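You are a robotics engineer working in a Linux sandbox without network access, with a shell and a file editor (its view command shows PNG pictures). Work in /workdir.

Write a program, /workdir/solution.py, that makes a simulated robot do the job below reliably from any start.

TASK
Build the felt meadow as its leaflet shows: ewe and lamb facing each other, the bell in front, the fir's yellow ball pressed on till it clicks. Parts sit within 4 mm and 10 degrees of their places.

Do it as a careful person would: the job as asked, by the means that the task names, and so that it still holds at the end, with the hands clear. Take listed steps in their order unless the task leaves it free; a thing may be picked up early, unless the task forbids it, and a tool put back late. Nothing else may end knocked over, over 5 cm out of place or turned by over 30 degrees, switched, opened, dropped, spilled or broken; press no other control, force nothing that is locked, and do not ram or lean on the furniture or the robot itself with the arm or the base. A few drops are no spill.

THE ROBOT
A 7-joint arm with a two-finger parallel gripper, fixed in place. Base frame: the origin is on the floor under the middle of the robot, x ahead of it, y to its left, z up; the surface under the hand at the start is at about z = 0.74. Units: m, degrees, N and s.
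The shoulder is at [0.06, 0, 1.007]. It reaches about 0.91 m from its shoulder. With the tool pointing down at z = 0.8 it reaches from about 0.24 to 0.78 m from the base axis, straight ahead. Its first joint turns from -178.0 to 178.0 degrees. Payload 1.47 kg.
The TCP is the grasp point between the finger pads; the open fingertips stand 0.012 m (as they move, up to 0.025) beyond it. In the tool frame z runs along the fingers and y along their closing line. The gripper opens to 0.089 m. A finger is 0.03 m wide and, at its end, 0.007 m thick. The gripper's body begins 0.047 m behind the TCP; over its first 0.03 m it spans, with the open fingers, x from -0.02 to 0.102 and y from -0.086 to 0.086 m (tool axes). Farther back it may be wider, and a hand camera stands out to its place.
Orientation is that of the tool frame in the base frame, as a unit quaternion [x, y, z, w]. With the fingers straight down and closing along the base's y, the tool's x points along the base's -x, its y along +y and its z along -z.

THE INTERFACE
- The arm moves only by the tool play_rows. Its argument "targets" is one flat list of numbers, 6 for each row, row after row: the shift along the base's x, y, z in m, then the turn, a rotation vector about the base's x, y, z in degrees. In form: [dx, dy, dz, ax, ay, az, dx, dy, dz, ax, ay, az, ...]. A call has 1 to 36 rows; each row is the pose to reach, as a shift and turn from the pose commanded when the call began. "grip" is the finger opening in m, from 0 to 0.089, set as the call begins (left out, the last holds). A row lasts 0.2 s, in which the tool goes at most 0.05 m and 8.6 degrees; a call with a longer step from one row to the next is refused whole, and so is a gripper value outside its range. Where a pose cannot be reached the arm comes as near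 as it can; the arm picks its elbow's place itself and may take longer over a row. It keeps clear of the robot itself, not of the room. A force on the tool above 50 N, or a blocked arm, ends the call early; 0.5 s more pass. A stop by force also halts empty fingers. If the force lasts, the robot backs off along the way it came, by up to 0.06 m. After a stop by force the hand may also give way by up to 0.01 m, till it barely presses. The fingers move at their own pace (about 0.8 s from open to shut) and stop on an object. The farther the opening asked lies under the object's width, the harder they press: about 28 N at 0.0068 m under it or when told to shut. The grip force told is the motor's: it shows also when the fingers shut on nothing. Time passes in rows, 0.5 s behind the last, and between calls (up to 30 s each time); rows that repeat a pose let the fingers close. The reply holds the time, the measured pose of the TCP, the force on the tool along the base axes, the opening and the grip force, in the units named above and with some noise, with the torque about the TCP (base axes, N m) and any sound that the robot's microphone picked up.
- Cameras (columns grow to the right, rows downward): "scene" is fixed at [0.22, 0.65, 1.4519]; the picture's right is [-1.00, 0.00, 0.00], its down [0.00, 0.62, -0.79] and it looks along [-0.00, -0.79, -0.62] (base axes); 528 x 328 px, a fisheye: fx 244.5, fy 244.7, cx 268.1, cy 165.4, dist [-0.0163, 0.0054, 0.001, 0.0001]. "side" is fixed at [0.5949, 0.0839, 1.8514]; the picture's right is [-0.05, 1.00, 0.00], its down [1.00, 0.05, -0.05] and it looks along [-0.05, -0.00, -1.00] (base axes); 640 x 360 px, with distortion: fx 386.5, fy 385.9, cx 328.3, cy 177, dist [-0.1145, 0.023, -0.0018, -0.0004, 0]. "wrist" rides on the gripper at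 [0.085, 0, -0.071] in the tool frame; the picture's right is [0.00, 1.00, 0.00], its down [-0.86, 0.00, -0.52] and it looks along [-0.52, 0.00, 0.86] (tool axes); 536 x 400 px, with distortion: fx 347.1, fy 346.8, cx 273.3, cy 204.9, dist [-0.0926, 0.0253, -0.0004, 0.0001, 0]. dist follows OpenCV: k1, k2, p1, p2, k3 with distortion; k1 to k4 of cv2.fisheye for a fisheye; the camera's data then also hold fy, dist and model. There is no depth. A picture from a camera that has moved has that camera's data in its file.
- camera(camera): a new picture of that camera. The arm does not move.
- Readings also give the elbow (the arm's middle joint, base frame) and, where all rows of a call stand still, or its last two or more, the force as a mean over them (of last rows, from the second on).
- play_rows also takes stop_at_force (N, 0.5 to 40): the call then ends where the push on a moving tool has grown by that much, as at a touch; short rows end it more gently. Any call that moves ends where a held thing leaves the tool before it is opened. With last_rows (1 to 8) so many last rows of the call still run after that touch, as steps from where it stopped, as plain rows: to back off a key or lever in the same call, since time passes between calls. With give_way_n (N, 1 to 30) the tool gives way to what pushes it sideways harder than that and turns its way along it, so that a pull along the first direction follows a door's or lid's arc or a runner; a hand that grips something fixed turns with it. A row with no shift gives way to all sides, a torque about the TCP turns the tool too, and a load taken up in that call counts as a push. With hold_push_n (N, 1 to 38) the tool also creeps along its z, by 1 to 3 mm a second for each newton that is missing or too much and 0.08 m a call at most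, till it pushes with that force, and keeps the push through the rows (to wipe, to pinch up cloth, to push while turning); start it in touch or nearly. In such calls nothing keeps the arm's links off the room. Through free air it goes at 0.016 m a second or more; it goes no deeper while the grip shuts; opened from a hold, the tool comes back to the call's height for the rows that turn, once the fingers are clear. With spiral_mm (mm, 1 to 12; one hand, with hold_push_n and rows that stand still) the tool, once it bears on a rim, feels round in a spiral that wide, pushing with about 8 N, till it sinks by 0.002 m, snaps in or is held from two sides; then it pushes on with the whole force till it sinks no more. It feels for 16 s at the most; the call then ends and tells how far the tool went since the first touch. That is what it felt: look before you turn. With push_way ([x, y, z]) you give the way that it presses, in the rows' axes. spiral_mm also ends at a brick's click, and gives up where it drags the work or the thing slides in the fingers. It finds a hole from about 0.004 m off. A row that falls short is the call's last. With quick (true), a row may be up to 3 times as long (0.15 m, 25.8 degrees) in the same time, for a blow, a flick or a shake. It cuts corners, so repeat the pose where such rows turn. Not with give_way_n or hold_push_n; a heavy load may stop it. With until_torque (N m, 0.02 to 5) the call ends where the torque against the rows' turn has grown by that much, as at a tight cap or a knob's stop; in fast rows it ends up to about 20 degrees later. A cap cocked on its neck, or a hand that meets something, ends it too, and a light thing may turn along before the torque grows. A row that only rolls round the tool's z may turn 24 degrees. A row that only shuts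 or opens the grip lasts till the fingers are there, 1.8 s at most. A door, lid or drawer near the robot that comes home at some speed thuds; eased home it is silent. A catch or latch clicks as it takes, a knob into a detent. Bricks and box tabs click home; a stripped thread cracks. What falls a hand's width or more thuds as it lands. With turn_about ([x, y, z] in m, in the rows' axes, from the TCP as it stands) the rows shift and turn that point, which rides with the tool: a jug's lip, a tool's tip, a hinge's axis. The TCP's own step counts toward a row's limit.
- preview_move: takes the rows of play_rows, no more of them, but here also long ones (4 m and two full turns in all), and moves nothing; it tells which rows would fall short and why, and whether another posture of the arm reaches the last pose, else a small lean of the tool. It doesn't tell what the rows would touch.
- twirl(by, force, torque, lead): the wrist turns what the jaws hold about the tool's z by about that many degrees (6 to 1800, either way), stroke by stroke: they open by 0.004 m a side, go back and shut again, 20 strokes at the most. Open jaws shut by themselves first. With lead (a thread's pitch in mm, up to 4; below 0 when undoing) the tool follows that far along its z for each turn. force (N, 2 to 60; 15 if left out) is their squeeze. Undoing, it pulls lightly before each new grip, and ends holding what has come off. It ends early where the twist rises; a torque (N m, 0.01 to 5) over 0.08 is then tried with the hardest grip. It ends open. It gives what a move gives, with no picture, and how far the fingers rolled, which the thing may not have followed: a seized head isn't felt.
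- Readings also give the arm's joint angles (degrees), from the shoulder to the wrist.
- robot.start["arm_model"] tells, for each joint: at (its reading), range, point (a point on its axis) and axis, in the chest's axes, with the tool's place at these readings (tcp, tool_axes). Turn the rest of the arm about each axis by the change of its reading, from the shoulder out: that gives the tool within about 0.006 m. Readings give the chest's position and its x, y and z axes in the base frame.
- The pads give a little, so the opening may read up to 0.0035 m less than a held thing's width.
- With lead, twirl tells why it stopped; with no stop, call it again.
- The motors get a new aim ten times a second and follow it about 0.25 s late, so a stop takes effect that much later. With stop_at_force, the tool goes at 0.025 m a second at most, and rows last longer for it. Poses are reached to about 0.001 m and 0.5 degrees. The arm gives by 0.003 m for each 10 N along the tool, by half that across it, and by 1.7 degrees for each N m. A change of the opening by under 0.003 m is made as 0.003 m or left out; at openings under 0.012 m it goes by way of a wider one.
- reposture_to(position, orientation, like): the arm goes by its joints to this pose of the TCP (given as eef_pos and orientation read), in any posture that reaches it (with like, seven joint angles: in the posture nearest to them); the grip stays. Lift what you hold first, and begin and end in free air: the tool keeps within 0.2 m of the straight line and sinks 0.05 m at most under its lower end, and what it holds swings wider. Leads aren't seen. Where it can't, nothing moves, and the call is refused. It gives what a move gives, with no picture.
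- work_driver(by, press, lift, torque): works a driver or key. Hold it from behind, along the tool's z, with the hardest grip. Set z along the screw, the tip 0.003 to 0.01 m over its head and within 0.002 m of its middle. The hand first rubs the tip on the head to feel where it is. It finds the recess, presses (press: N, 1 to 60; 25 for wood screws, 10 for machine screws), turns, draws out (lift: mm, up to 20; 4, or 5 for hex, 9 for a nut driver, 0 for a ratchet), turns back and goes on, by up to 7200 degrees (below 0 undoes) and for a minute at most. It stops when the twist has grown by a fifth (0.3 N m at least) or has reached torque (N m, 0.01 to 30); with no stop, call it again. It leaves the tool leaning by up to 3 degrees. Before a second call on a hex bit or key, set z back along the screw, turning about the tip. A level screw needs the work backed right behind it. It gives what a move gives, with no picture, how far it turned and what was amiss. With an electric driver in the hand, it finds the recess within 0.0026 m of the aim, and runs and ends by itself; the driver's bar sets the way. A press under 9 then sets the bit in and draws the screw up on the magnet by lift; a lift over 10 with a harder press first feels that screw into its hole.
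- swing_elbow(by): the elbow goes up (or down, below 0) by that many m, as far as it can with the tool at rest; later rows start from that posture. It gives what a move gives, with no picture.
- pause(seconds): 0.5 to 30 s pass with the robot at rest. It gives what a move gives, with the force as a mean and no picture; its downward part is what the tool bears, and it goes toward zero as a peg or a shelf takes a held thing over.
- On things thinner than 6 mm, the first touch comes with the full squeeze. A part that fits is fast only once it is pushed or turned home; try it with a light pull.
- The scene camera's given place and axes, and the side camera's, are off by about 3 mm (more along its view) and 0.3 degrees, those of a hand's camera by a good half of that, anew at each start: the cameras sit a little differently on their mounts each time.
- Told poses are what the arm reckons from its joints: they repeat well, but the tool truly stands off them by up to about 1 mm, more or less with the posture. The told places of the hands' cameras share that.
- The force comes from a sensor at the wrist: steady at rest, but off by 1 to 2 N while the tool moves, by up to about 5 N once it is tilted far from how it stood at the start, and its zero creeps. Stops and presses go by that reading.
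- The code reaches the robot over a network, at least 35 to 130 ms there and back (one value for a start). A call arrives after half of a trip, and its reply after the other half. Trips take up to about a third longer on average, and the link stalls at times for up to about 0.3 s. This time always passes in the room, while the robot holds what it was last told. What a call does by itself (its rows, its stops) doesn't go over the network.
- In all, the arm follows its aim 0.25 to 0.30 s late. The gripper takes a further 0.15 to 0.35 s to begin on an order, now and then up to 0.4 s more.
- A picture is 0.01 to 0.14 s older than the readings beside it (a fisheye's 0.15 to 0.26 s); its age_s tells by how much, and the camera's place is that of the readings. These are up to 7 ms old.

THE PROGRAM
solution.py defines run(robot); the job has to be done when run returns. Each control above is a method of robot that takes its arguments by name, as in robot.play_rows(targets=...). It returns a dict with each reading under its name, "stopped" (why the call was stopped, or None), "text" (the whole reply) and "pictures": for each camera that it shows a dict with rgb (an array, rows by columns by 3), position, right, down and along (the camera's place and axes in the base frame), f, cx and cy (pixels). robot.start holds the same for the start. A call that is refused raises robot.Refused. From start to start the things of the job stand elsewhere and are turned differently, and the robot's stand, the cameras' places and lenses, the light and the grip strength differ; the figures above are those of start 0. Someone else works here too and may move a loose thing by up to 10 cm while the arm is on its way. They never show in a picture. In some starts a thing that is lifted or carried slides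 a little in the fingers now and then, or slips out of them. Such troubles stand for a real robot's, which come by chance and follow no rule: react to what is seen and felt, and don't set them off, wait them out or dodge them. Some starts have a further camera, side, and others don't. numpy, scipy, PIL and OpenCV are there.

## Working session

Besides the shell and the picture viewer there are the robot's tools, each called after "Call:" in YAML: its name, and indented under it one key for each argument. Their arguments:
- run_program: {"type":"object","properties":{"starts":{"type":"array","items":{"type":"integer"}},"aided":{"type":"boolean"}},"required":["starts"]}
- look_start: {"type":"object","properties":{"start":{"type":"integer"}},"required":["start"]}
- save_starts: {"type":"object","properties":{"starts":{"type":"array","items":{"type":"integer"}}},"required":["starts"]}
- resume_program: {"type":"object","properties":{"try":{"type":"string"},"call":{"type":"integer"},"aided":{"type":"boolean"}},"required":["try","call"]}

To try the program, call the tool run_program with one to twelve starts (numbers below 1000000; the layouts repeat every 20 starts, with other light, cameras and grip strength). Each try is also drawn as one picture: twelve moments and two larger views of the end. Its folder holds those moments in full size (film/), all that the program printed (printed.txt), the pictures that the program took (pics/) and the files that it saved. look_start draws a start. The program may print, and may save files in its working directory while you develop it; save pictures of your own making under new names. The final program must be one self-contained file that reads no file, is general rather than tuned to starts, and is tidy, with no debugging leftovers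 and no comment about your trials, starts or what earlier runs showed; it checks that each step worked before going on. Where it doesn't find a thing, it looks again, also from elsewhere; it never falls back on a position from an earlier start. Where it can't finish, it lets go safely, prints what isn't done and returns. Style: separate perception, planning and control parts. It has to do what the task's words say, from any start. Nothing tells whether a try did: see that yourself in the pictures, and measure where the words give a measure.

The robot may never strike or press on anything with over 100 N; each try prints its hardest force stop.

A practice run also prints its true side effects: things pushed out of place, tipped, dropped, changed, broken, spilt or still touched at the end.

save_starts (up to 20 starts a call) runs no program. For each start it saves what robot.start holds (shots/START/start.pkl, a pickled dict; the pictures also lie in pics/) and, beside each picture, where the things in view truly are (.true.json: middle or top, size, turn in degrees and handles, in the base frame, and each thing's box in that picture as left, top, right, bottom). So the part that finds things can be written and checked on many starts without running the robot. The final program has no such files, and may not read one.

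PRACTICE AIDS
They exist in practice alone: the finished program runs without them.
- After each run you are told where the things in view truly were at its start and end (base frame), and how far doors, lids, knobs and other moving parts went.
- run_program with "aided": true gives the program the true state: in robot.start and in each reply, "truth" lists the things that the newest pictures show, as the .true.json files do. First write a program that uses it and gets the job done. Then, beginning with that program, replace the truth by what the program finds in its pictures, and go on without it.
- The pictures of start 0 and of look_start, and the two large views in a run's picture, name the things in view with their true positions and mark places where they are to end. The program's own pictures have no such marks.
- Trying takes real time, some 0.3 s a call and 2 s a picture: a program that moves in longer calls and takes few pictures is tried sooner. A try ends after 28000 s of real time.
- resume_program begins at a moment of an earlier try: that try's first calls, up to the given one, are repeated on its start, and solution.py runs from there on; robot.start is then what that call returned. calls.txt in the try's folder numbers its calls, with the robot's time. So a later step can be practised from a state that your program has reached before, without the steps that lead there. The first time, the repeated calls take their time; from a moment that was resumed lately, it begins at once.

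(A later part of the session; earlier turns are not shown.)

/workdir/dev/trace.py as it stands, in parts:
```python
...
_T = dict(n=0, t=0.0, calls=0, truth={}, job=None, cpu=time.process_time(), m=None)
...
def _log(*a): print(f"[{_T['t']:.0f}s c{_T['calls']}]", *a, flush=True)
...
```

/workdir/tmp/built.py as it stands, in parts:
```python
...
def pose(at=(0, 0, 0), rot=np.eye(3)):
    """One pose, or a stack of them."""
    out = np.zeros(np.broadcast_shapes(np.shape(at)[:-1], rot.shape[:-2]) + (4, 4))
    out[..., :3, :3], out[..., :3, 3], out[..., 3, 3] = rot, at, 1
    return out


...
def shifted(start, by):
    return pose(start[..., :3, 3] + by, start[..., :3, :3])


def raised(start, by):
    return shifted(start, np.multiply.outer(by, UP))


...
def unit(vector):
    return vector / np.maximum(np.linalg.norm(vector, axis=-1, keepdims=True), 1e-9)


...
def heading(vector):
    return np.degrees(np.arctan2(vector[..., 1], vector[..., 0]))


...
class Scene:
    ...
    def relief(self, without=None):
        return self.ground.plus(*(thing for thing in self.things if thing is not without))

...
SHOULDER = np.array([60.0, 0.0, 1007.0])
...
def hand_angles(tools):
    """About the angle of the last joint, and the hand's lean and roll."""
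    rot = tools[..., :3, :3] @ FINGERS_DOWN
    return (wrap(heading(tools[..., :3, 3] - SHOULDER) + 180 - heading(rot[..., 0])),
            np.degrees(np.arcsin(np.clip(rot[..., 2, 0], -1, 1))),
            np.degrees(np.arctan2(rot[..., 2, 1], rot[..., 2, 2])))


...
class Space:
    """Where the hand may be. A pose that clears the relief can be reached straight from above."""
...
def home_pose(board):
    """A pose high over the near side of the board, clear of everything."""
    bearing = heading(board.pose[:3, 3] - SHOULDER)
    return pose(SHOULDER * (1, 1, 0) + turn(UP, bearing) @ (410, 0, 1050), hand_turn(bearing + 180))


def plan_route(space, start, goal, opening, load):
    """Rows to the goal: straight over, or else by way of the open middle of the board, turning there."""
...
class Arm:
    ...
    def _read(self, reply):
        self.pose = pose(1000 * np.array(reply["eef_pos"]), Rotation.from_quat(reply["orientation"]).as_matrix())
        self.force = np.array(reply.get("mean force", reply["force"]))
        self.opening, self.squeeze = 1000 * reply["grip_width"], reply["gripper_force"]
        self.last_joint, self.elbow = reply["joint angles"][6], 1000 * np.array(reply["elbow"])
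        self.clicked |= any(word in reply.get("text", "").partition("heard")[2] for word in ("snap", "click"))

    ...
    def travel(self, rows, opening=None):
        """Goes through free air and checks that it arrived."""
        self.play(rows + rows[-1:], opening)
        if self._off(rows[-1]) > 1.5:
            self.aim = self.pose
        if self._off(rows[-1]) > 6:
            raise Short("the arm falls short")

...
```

View /workdir/tmp/a.png

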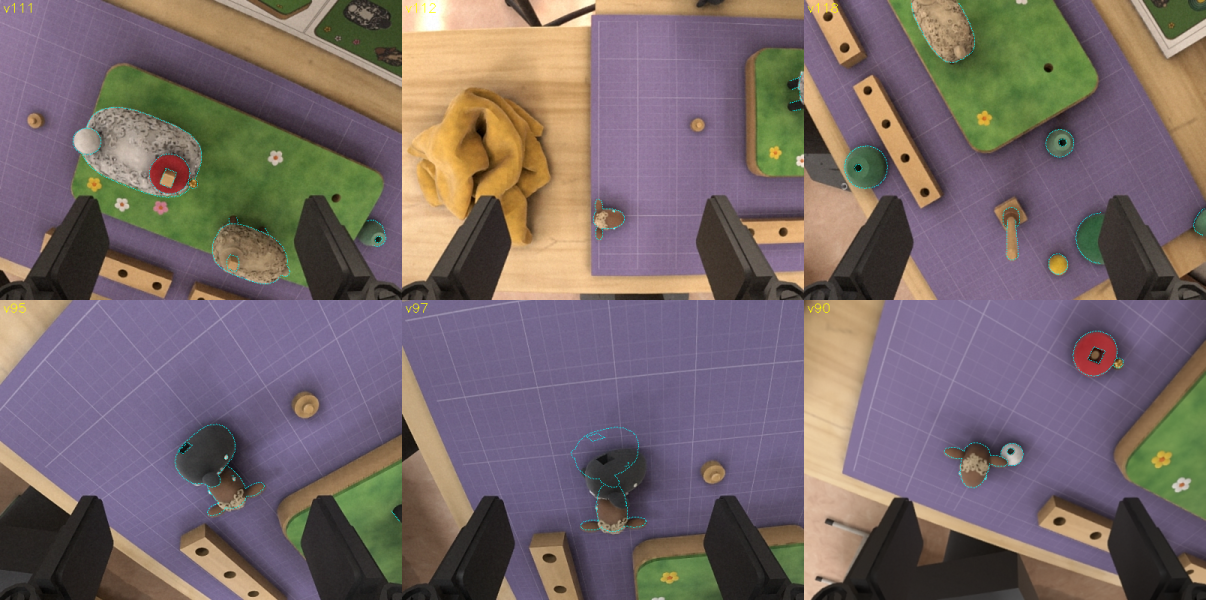

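```bash
cd /workdir && cat > tmp/e2.py <<'E'
J=lambda: np.array(_T['reply']['joint angles']).round().astype(int)
home=home_pose(scene.board); space=Space(scene.relief()); _log('start',J(),arm.pose[:3,3],np.array(hand_angles(arm.pose)))
try: arm.travel(plan_route(space,arm.state,home,arm.opening,job.load))
except Trouble as e: pass
_log('home',J(),arm.pose[:3,3]-home[:3,3],np.array(hand_angles(arm.pose)),arm.wound_up)
std=np.array([float(heading(home[:3,3]-SHOULDER)),-10,0,115,0,70,0])
def rep(p,like):
    try:
        k={} if like is None else dict(like=[float(x) for x in like])
        arm._read(robot.reposture_to(position=(p[:3,3]/1000).tolist(),orientation=Rotation.from_matrix(p[:3,:3]).as_quat().tolist(),**k)); arm.aim=arm.pose; return True
    except robot.Refused as e: return False
for name,p,like in [('std',home,std),('std high',raised(home,120),std),('std far',shifted(home,unit((home[:3,3]-SHOULDER)*(1,1,0))*130),std),('half',home,(std+J())/2),('std',home,std),('none',home,None),('std',home,std)]:
    _log(name,rep(p,like),J(),arm.wound_up)
E
python dev/resume.py 045_start201 41 tmp/e2.py 5000; sed -n '/^21[0-9] /p;/^220 /p' runs/045_start201/calls.txt | tr '\n' ';'; sed -n '/^5[12][0-9] /p' runs/045_start214/calls.txt | tr '\n' ';'
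```

```text
picture call 206
210 365.5 s play_rows;211 366.5 s play_rows;212 367.5 s play_rows;213 368.9 s play_rows;214 369.9 s play_rows;215 371.3 s play_rows;216 372.7 s play_rows;217 376.6 s play_rows;218 379.3 s play_rows;219 382.1 s play_rows;220 383.4 s play_rows;510 920.2 s play_rows;511 921.4 s play_rows;512 923.2 s play_rows;513 924.3 s play_rows;514 926.0 s play_rows;515 928.1 s play_rows;516 929.5 s play_rows;517 932.1 s play_rows;518 934.0 s play_rows;519 935.4 s play_rows;520 936.7 s play_rows;521 938.3 s play_rows;522 939.9 s play_rows;523 941.4 s play_rows;524 942.8 s play_rows;525 944.1 s play_rows;526 945.7 s play_rows;527 947.4 s play_rows;528 948.8 s play_rows;529 950.3 s play_rows;
```

```bash
cd /workdir && ls && wc -l src/*.py && cat mk.sh && cat tmp/e2.py && cat dev/resume.py
```

```text
dev
mk.sh
pics
runs
shots
solution.py
src
start0
tmp
    78 src/00_head.py
   304 src/10_parts.py
   562 src/20_vision.py
   153 src/25_scene.py
   445 src/30_plan.py
   152 src/40_arm.py
   449 src/50_job.py
  2143 total
#!/bin/bash
# mk.sh final | mk.sh [seat list] [cap]
cd /workdir; if [ "$1" = final ]; then cat src/*.py > solution.py; else cat src/*.py dev/trace.py > solution.py; [ -n "$1" ] && sed -i "s/^_ONLY = None/_ONLY = $1/" solution.py; [ -n "$2" ] && sed -i "s/^_CAP = 1600/_CAP = $2/" solution.py; [ -n "$3" ] && sed -i "s/^_DROP = None/_DROP = $3/" solution.py; fi; python -c "exec(open('solution.py').read())" && wc -l solution.py
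J=lambda: np.array(_T['reply']['joint angles']).round().astype(int)
home=home_pose(scene.board); space=Space(scene.relief()); _log('start',J(),arm.pose[:3,3],np.array(hand_angles(arm.pose)))
try: arm.travel(plan_route(space,arm.state,home,arm.opening,job.load))
except Trouble as e: pass
_log('home',J(),arm.pose[:3,3]-home[:3,3],np.array(hand_angles(arm.pose)),arm.wound_up)
std=np.array([float(heading(home[:3,3]-SHOULDER)),-10,0,115,0,70,0])
def rep(p,like):
    try:
        k={} if like is None else dict(like=[float(x) for x in like])
        arm._read(robot.reposture_to(position=(p[:3,3]/1000).tolist(),orientation=Rotation.from_matrix(p[:3,:3]).as_quat().tolist(),**k)); arm.aim=arm.pose; return True
    except robot.Refused as e: return False
for name,p,like in [('std',home,std),('std high',raised(home,120),std),('std far',shifted(home,unit((home[:3,3]-SHOULDER)*(1,1,0))*130),std),('half',home,(std+J())/2),('std',home,std),('none',home,None),('std',home,std)]:
    _log(name,rep(p,like),J(),arm.wound_up)
# resume.py RUN n codefile [cap]: solution.py that restores the scene of picture n and runs the code (job, arm, scene)
import sys,pickle,base64,glob,re
run,n,code=sys.argv[1],int(sys.argv[2]),sys.argv[3]
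r=pickle.load(open(f'/workdir/runs/{run}/v{n:03d}.pkl','rb')); 
import numpy as np
st=dict(tone=r['tone'].tolist(),mount=r['mount'].tolist(),things=[(a,b.tolist()) for a,b in r['things']],seated=r['seated'],held=r['held'] and (r['held'][0],r['held'][1].tolist(),r['held'][2]))
src=''.join(open(f).read() for f in sorted(glob.glob('/workdir/src/*.py')))+open('/workdir/dev/trace.py').read()
if len(sys.argv)>4: src=src.replace('_CAP = 1600',f'_CAP = {sys.argv[4]}')
body=open(code).read() if code!='-' else 'job.go_on()'
src+=f'''
_ST={st!r}
def _run0(robot):
    job=Job(robot); arm,scene=job.arm,job.scene; P={{p.name:p for p in [BOARD,SLAB]+[s.part for s in SEATS]}}
    T=[Thing(P[a],np.array(b)) for a,b in _ST['things']]; scene.tone,scene.mount=np.array(_ST['tone']),np.array(_ST['mount'])
    scene.things=[t for t in T if t.part not in (BOARD,SLAB)]; scene.lay_out(*[t for t in T if t.part in (BOARD,SLAB)]); scene.seated={{SEATS[i]:T[k] for i,k in _ST['seated'].items()}}
    job.done=set(scene.seated)
    if _ST['held']: job.held=Thing(P[_ST['held'][0]],np.array(_ST['held'][1])); job.hold=job.held.part.holds[_ST['held'][2]]
    exec({body!r},globals(),locals()|dict(job=job,arm=arm,scene=scene)) if 0 else exec({body!r},globals()|dict(job=job,arm=arm,scene=scene,robot=robot))
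'''
open('/workdir/solution.py','w').write(src)
m=re.search(rf'c(\d+)\]\s+v{n} ',open(f'/workdir/runs/{run}/log.txt').read()); print('picture call',m and m[1])
```

```bash
cd /workdir && cat src/00_head.py src/10_parts.py
```

```text
"""Builds the felt meadow: ewe, lamb and fir on the green slab.

Lengths are in mm and angles in degrees; a pose is a 4 x 4 matrix in the robot's base frame.
The file has five sections: the parts, perception, planning, control and the job itself.
"""
from collections import Counter
from contextlib import suppress
from dataclasses import dataclass, field
from functools import lru_cache
from itertools import chain, product

import cv2
import numpy as np
from scipy import ndimage
from scipy.spatial import ConvexHull
from scipy.spatial.transform import Rotation

UP = np.array([0.0, 0.0, 1.0])


class Trouble(Exception):
    """A step did not go as planned; the job looks again and goes on from what it sees."""


def pose(at=(0, 0, 0), rot=np.eye(3)):
    """One pose, or a stack of them."""
    out = np.zeros(np.broadcast_shapes(np.shape(at)[:-1], rot.shape[:-2]) + (4, 4))
    out[..., :3, :3], out[..., :3, 3], out[..., 3, 3] = rot, at, 1
    return out


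def turn(axis, degrees):
    return Rotation.from_rotvec(np.multiply.outer(np.radians(degrees), axis)).as_matrix()


def carry(by, points):
    """The points, moved by a pose."""
    return np.asarray(points, float) @ by[:3, :3].T + by[:3, 3]


def shifted(start, by):
    return pose(start[..., :3, 3] + by, start[..., :3, :3])


def raised(start, by):
    return shifted(start, np.multiply.outer(by, UP))


def inverse(of):
    return np.linalg.inv(of)


def unit(vector):
    return vector / np.maximum(np.linalg.norm(vector, axis=-1, keepdims=True), 1e-9)


def wrap(degrees):
    return (degrees + 180) % 360 - 180


def heading(vector):
    return np.degrees(np.arctan2(vector[..., 1], vector[..., 0]))


def angle_between(a, b):
    return np.degrees(np.arccos(np.clip((unit(a) * unit(b)).sum(-1), -1, 1)))


def gap(a, b):
    """The distance between two poses' origins."""
    return float(np.linalg.norm(a[:3, 3] - b[:3, 3]))


def swing(a, b):
    """The turn from one pose to another, as a rotation vector."""
    return Rotation.from_matrix(b[..., :3, :3] @ np.swapaxes(a[..., :3, :3], -1, -2)).as_rotvec(degrees=True)


# ---------------------------------------------------------------------------------------------
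# The parts: what they look like, where they may be held and where the leaflet puts them.
# A part's origin is the middle of its underside; z is up and x is the way an animal faces.
# ---------------------------------------------------------------------------------------------

TABLE_TOP, MAT_TOP, SLAB_HEIGHT = 740.0, 749.0, 23.0
HOLE_DEPTH = 13.0


def oval(size, at, power=(2.0, 2.0), taper=0.0, steps=16):
    """Points on a superellipsoid, cut off flat at the part's underside."""
    u, v = np.meshgrid(np.linspace(-np.pi / 2, np.pi / 2, steps // 2 + 1),
                       np.linspace(0, 2 * np.pi, steps, endpoint=False))
    ray = np.stack([np.sin(u), np.cos(u) * np.cos(v), np.cos(u) * np.sin(v)], -1).reshape(-1, 3)
    along, around = power
    girth = (abs(ray[:, 1:]) ** around).sum(1) ** (along / around)
    points = ray * (abs(ray[:, :1]) ** along + girth[:, None]) ** (-1 / along)
    points[:, 1] *= 1 - taper * points[:, 0]
    return np.maximum(points * size + at, [-np.inf, -np.inf, 0])


def lathe(profile, at=(0, 0), steps=32):
    """Points on a round body from its (radius, height) profile."""
    angle = np.linspace(0, 2 * np.pi, steps, endpoint=False)
    return np.vstack([np.c_[at[0] + r * np.cos(angle), at[1] + r * np.sin(angle), np.full(steps, z)]
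                      for r, z in profile])


def square(profile, at=(0, 0)):
    """Points on a square post from its (half width, height) profile."""
    return np.array([[at[0] + i * w, at[1] + j * w, z] for w, z in profile for i in (-1, 1) for j in (-1, 1)])


def box(xs, ys, zs):
    return np.array(list(product(xs, ys, zs)), float)


class Piece:
    """A convex piece of a part. One that faces a way is a flat mark on the part, such as a hole."""

    def __init__(self, points, colours, faces=None, weight=1.0):
        self.colours, self.weight = tuple(colours.split()), weight
        self.faces = None if faces is None else np.array(faces, float)
        if faces is not None:
            points = np.vstack([points, points - 0.1 * self.faces])
        self.hull = ConvexHull(points)
        self.corners = points[self.hull.vertices]
        self.planes = np.unique(self.hull.equations.round(6), axis=0)
        self.middle = (points.min(0) + points.max(0)) / 2
        self.radius = np.linalg.norm(points - self.middle, axis=1).max()

    def entry(self, start, way, grown=0.0):
        """How far along its way each ray enters the piece; infinite where it misses."""
        start, way = np.broadcast_arrays(start, way)
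        out = np.full(len(way), np.inf)
        near = np.linalg.norm(np.cross(self.middle - start, way), axis=1) < self.radius + 2 * grown
        slope = way[near] @ self.planes[:, :3].T + 1e-12
        reach = (grown - self.planes[:, 3] - start[near] @ self.planes[:, :3].T) / slope
        first, last = np.where(slope < 0, reach, -np.inf).max(1), np.where(slope > 0, reach, np.inf).min(1)
        out[near] = np.where(first < last, first, np.inf)
        return out

    def covers(self, points):
        return (points @ self.planes[:, :3].T + self.planes[:, 3]).max(1) < (0.0 if self.faces is None else 0.5)

    def dots(self, count):
        """Points spread over the surface, their normals, and the area that each stands for."""
        triangles = self.hull.points[self.hull.simplices]
        areas = np.linalg.norm(np.cross(*(triangles[:, 1:] - triangles[:, :1]).transpose(1, 0, 2)), axis=1) / 2
        order = np.lexsort((heading(triangles.mean(1)), (triangles.mean(1)[:, 2] / 3).round()))
        chosen = order[np.searchsorted(np.cumsum(areas[order]), (np.arange(count) + 0.5) / count * areas.sum())]
        mix = np.random.default_rng(0).dirichlet([1, 1, 1], count)
        return (np.einsum("nk,nkd->nd", mix, triangles[chosen]), self.hull.equations[chosen, :3],
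                np.full(count, areas.sum() / count))


@dataclass(eq=False)
class Hold:
    """A way to grip a part: where the pads meet it and how wide it is there."""
    at: tuple
    width: float
    bites: tuple                # how far the fingertips may reach past that place, best first
    ways: tuple = ()            # headings of the closing line in the part; any, if none is given
    rolls: tuple = (0,)         # how far the closing line may slope
    shut: float = 0.0           # how far to close on a soft part: a firm grip would squash it and its hole


@dataclass(eq=False)
class Part:
    name: str
    pieces: list
    holds: list = field(default_factory=list)
    round: bool = False
    reversible: bool = False    # the same when turned over
    steepest: float = 180.0     # the greatest tilt at which it is worth letting the part go
    paint: object = None        # gives the colours of a point on the first piece, where they vary

    def __post_init__(self):
        self.corners = np.vstack([piece.corners for piece in self.pieces])
        self.middle = self.pieces[0].middle
        self.radius = np.linalg.norm(self.corners - self.middle, axis=1).max()
        self.height = self.corners[:, 2].max()
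        self.colours = self.pieces[0].colours
        dots, self.palette = [], []
        for piece in self.pieces:
            points, normals, areas = piece.dots(360 if piece is self.pieces[0] else 50)
            bare = np.ones(len(points), bool) if piece.faces is None else normals @ piece.faces > 0.9
            for other in self.pieces:
                if other is not piece and piece.faces is None:
                    bare &= ~other.covers(points)
            for point, normal, area in zip(points[bare], normals[bare], areas[bare]):
                painted = self.paint and piece is self.pieces[0]
                colours = tuple(self.paint(point).split()) if painted else piece.colours
                if colours not in self.palette:
                    self.palette.append(colours)
                dots.append([*point, *normal, area * piece.weight, self.palette.index(colours)])
        dots = np.array(dots, np.float32)
        self.dots, self.normals, self.areas, self.shades = dots[:, :3], dots[:, 3:6], dots[:, 6], dots[:, 7].astype(int)


def four(half_x, half_y, at=(0, 0)):
    return [(at[0] + i * half_x, at[1] + j * half_y) for i in (-1, 1) for j in (-1, 1)]


def hole(radius, z, at=(0, 0), faces=1, weight=2.0):
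    return Piece(lathe([(radius, z)], at, 24), "shade dark", (0, 0, faces), weight)


def socket(z, at=(0, 0), faces=1):
    return Piece(square([(4.1, z)], at), "shade dark brown wood", (0, 0, faces), 2.0)


def leg(name, colour, radius, length, width, bite):
    profile = [(radius - 1.8, 0), (radius, 1.8), (radius, length - 1.8), (radius - 1.8, length)]
    top, waist = Hold((0, 0, length - 7), width, (bite, 7, 4, 2.5)), Hold((0, 0, length / 2), width, (4, 2.5))
    ends = Hold((0, 0, length / 2), length, (3,), rolls=(90,))
    return Part(name, [Piece(lathe(profile, steps=20), colour)], [top, waist, ends], round=True, reversible=True, steepest=0)


def standing(leg, holes):
    """What shows of an animal's four legs in the slab."""
    above = np.maximum(leg.corners + UP * (SLAB_HEIGHT - HOLE_DEPTH), (-np.inf, -np.inf, SLAB_HEIGHT))
    return Part(leg.name, [Piece(above + (*at, 0), leg.colours[0]) for at in holes])


def neck(x, seat, top, half):
    return Piece(square([(half, seat), (half, top - 0.8), (half - 0.8, top)], (x, 0)), "wood", weight=4.0)


def head(name, size, power, taper, level, ear, eye, colour, curls, width):
    pieces = [Piece(oval(size, (0, 0, level), power, taper, 28), f"{colour} {curls}"), socket(0, (-8.8, 0), -1)]
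    for side in (-1, 1):
        pieces.append(Piece(oval((4.6, 8.5, 2.5), np.multiply(ear, (1, side, 1))), colour, weight=1.5))
        pieces.append(Piece(oval((1.6, 1.6, 1.6), np.multiply(eye, (1, side, 1)), steps=10), "white", weight=3.0))

    def paint(point):
        if point[2] > 1.75 * level and -14 < point[0] < -4:
            return curls
        return f"{colour} {curls}" if point[2] > 1.4 * level and point[0] < 4 else colour

    cheeks = Hold((-1, 0, level), width, (9, 5), (90, -90))
    ends = Hold((0, 0, level), 2 * size[0], (8, 5), (0, 180))
    brow = Hold((3, 0, level + 2), width - 0.7, (7, 4), (90, -90))
    ears = Hold((ear[0], 0, ear[2]), 2 * (ear[1] + 8.7), (7,), (90, -90))
    return Part(name, pieces, [cheeks, ends, brow, ears], paint=paint)


def tier(name, rim, top, width):
    profile = [(rim - 1.2, 0), (rim, 1.5), (rim - 0.4, 7), (top, 20)]
    return Part(name, [Piece(lathe(profile, steps=40), "fir"), hole(4.1, 20), hole(4.1, 0, faces=-1)],
                [Hold((0, 0, 5.5), width, (4, 2.5))], round=True)


def ball(name, colour, radius, level, flat, bore, shut):
    """A felt ball, which is flat round the hole that it stands on."""
    arc = np.radians(np.linspace(-32, 90, 12))
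    profile = [(flat, 0), *zip(radius * np.cos(arc), level + radius * np.sin(arc))]
    return Part(name, [Piece(lathe(profile), colour), hole(bore, 0, faces=-1)],
                [Hold((0, 0, level), 2 * radius, (level - 1.5, 3.5, 1.5), shut=shut)], round=True)


EWE_AT, LAMB_AT, FIR_AT = (-90, 20), (35, -40), (112, 35)
EWE_HOLES, LAMB_HOLES = four(23, 13.5, EWE_AT), four(17.48, 10.26, LAMB_AT)
SLAB_HOLES = np.array(EWE_HOLES + LAMB_HOLES + [FIR_AT])
SLAB = Part("slab", [Piece(np.vstack([lathe([(22, 22.5), (22, SLAB_HEIGHT)], at, 16) for at in four(135, 55)]), "grass", weight=0.3),
                     Piece(np.vstack([lathe([(25, 0), (25, 22)], at, 16) for at in four(135, 55)]), "grass wood brown", weight=0)]
            + [hole(radius, SLAB_HEIGHT, at) for radius, at in zip([5.5] * 4 + [4.6] * 4 + [5.0], SLAB_HOLES)])
BLACK_LEG = leg("black leg", "dark", 5.25, 52, 10.8, 11)
BROWN_LEG = leg("brown leg", "brown", 4.4, 42, 9.2, 8)
EWE = Part("ewe's body",
           [Piece(oval((46.4, 28, 27.1), (0, 0, 25.4), (3.18, 3.17), steps=32), "white"), neck(27, 52.6, 71.5, 3.76),
            Piece(lathe([(2.55, 49.3), (2.55, 58.1), (1.8, 58.9)], (-34.2, 0), 12), "wood", weight=4.0),
            Piece(lathe([(10.1, 43), (10.1, 52.6)], (27, 0), 16), "white")]
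           + [hole(5.8, 0, at, -1) for at in four(23, 13.5)],
           [Hold((0, 0, 25.4), 52.4, (13, 8), (90, -90), (0, 6, -6)), Hold((27, 0, 66), 7.5, (8, 4), (0, 180, 90, -90)),
            Hold((-5, 0, 26.2), 51.0, (10, 5), (90, -90), (90,))], steepest=30)
LAMB = Part("lamb's body",
            [Piece(oval((35.7, 21.3, 20.3), (0, 0, 19.7), (3.04, 3.31), steps=32), "beige"), neck(20.5, 39.9, 51.7, 3.6),
             Piece(oval((5.5, 4.5, 7.8), (-35.5, 0, 26.6)), "beige", weight=2.0),
             Piece(lathe([(10.6, 31), (10.6, 39.9)], (20.5, 0), 16), "beige")]
            + [hole(4.9, 0, at, -1) for at in four(17.48, 10.26)],
            [Hold((0, 0, 19.7), 40.0, (11, 7), (90, -90), (0, 6, -6)), Hold((20.5, 0, 48), 7.2, (8, 4), (0, 180, 90, -90)),
             Hold((-6, 0, 20), 38.5, (9, 5), (90, -90), (90,))], steepest=30)
LEGS = {EWE: standing(BLACK_LEG, EWE_HOLES), LAMB: standing(BROWN_LEG, LAMB_HOLES)}
EWE_HEAD = head("ewe's head", (21.9, 13.0, 14.9), (2.53, 2.64), 0.11, 13.2, (-12, 18.5, 19.4), (6.15, 11.0, 18.7),
                "dark", "white", 26.8)
LAMB_HEAD = head("lamb's head", (19.0, 11.4, 13.65), (2.49, 2.45), 0.12, 11.8, (-12, 16.6, 17), (6, 9.9, 17),
                 "brown", "beige", 22.8)
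COLLAR = Part("collar", [Piece(lathe([(12.6, 0), (13.8, 1.4), (13.8, 6.6), (12.6, 8)]), "red"), socket(8), socket(0, faces=-1),
                         Piece(oval((3.3, 3.3, 3.3), (17.7, 0, 4)), "yellow cloth wood", weight=4.0)],
              [Hold((0, 0, 5), 24.0, (4.5, 3), (90, -90))], reversible=True)
POMPOM = ball("tail pompom", "white", 9.1, 6.3, 5.0, 2.8, 15.1)
BALL = ball("yellow ball", "yellow cloth", 11.0, 7.8, 6.5, 4.2, 20.25)
BALLS = (POMPOM, BALL)
TIERS = [tier("largest tier", 29.35, 14.8, 57.2), tier("large tier", 24.85, 13.1, 48.4),
         tier("small tier", 20.35, 11.1, 38.8), tier("smallest tier", 15.75, 8.9, 30.4)]
TRUNK = Part("trunk", [Piece(lathe([(2.4, 0), (4.04, 1.65), (4.04, 125.35), (2.4, 127)], steps=16), "wood"),
                       Piece(lathe([(8.7, 14.4), (8.7, 34.6)], steps=20), "brown")],
             [Hold((0, 0, 105), 8.0, (18, 8, 4, 2.5)), Hold((0, 0, 65), 8.0, (5, 3)), Hold((0, 0, 24.5), 17.0, (6, 4))],
             round=True, steepest=0)
RODS = (BLACK_LEG, BROWN_LEG, TRUNK)

# The purple board on which the kit is laid out, with its racks for the legs and two stands.
BOARD = Part("board", [Piece(box((-360, 360), (-170, 170), (0, 9)), "mat"),
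                       Piece(box((-175, -15), (-124, -96), (9, 23)), "wood"),
                       Piece(box((15, 175), (-124, -96), (9, 23)), "wood"),
                       Piece(box((216, 244), (-54, -26), (9, 26)), "wood"),
                       Piece(lathe([(9, 9), (9, 16)], (-225, 25)), "wood", weight=0)])
STANDS = {BLACK_LEG: [pose((x, -110, 13)) for x in (-161, -117, -73, -29)],
          BROWN_LEG: [pose((x, -110, 13)) for x in (29, 73, 117, 161)],
          TRUNK: [pose((230, -40, 13))],
          COLLAR: [pose((-225, 25, 16), turn(UP, 10))]}
CRADLE = (-73, -110, 21)        # the underside of a ball that lies on a hole of the rack


@dataclass(eq=False)
class Seat:
    """A place that the leaflet gives to a part."""
    part: Part
    base: Part
    at: np.ndarray              # the part's pose on its base
    depth: float                # how far it sinks after it first meets the base
    enough: float               # how far in it must be before it may be let go
    mouth: tuple = (0, 0, 0)    # the point of the part that meets the base


SEATS = [
    *(Seat(BLACK_LEG, SLAB, pose((*at, SLAB_HEIGHT - HOLE_DEPTH)), HOLE_DEPTH, 6) for at in EWE_HOLES),
    *(Seat(BROWN_LEG, SLAB, pose((*at, SLAB_HEIGHT - HOLE_DEPTH)), HOLE_DEPTH, 6) for at in LAMB_HOLES),
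    Seat(EWE, SLAB, pose((*EWE_AT, 53)), 9, 6),
    Seat(LAMB, SLAB, pose((*LAMB_AT, 43), turn(UP, 180)), 9, 6),
    Seat(POMPOM, EWE, pose((-34.2, 0, 50.2)), 8.7, 5.5),
    Seat(COLLAR, EWE, pose((27, 0, 52.6)), 18.9, 10),
    Seat(EWE_HEAD, EWE, pose((35.8, 0, 60.6)), 10.9, 7, (-8.8, 0, 0)),
    Seat(LAMB_HEAD, LAMB, pose((29.3, 0, 39.9)), 11.8, 7, (-8.8, 0, 0)),
    Seat(TRUNK, SLAB, pose((*FIR_AT, SLAB_HEIGHT - HOLE_DEPTH)), HOLE_DEPTH, 9),
    *(Seat(part, TRUNK, pose((0, 0, z)), 127 - z, 10) for part, z in zip(TIERS, (36.5, 56.5, 76.5, 96.5))),
    Seat(BALL, TRUNK, pose((0, 0, 116.6)), 10.4, 6),
]

# The hand, in the tool frame.
CAMERA_AT = np.array([85.0, 0.0, -70.7])
CAMERA_DIP = 58.85
CAMERA = pose(CAMERA_AT, turn([0, 1.0, 0], CAMERA_DIP - 90) @ turn(UP, 90))
WIDEST = 88.0
PAD = 15.5                      # half the width of a finger


def fingertip(opening):
    """How far the fingertips stand beyond the TCP; they swing forward as they close."""
    return np.sqrt(55.0 ** 2 - (opening / 2 - 8.935) ** 2) - 30.04


def fingers(opening):
    """The corner points of each finger's end, its root and its link to the palm."""
    y, z = opening / 2, fingertip(opening)
    end = np.vstack([box((-12, 12), (y, y + 7), (z,)), box((-PAD, PAD), (y, y + 7.5), (z - 2,)),
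                     box((-PAD, PAD), (y, y + 15), (z - 38,))])
    root = np.vstack([box((-PAD, PAD), (y, y + 15), (z - 38,)), box((-17, 17), (y + 4, y + 29), (z - 58,))])
    link = np.vstack([box((-19, 19), (y + 4, y + 41.5), (z - 58, z - 70)), box((-19, 19), (14, 66), (-85,))])
    return [points * (1, side, 1) for side in (-1, 1) for points in (end, root, link)]


def finger_edges(opening):
    """The straight edges of a fingertip that the camera sees against the bench."""
    edges = [((-14, 0, -22), (-14, 0, -5)), ((-10, 0, -1.65), (10, 0, -1.65)),
             ((13.6, 3.2, 0.25), (13.6, 6, 0.25)), ((15, 7.7, -4), (15, 7.7, -14))]
    return np.add(edges, (0, opening / 2, fingertip(opening)))


# The rest of the hand: palm, knuckles, camera, cable box, body and wrist.
HAND = [box((-20, 20), (-45, 45), (-47, -85)), box((-25, 25), (-66, 66), (-75, -130)),
        box((20, 108), (-24, 24), (-58, -100)), box((-62, -40), (-30, 30), (-88, -130)),
        lathe([(42, -77), (42, -190)], steps=12), lathe([(50, -190), (50, -350)], steps=12)]


def furniture(x, y):
    """The heights of what stands round the board, in its frame: leaflet, laundry, cabinet and wall."""
    leaflet = np.where(abs(x) < 260, np.clip((y - 194) / 0.6, 0, 290), 0)
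    laundry = np.clip(1.2 * (-418 - x), 0, 95)
    walls = (x > 405) & (y > 140) | (x > 472) & (y > -80) | (y > 390)
    return TABLE_TOP + np.maximum(leaflet, laundry) + 2000 * walls
```

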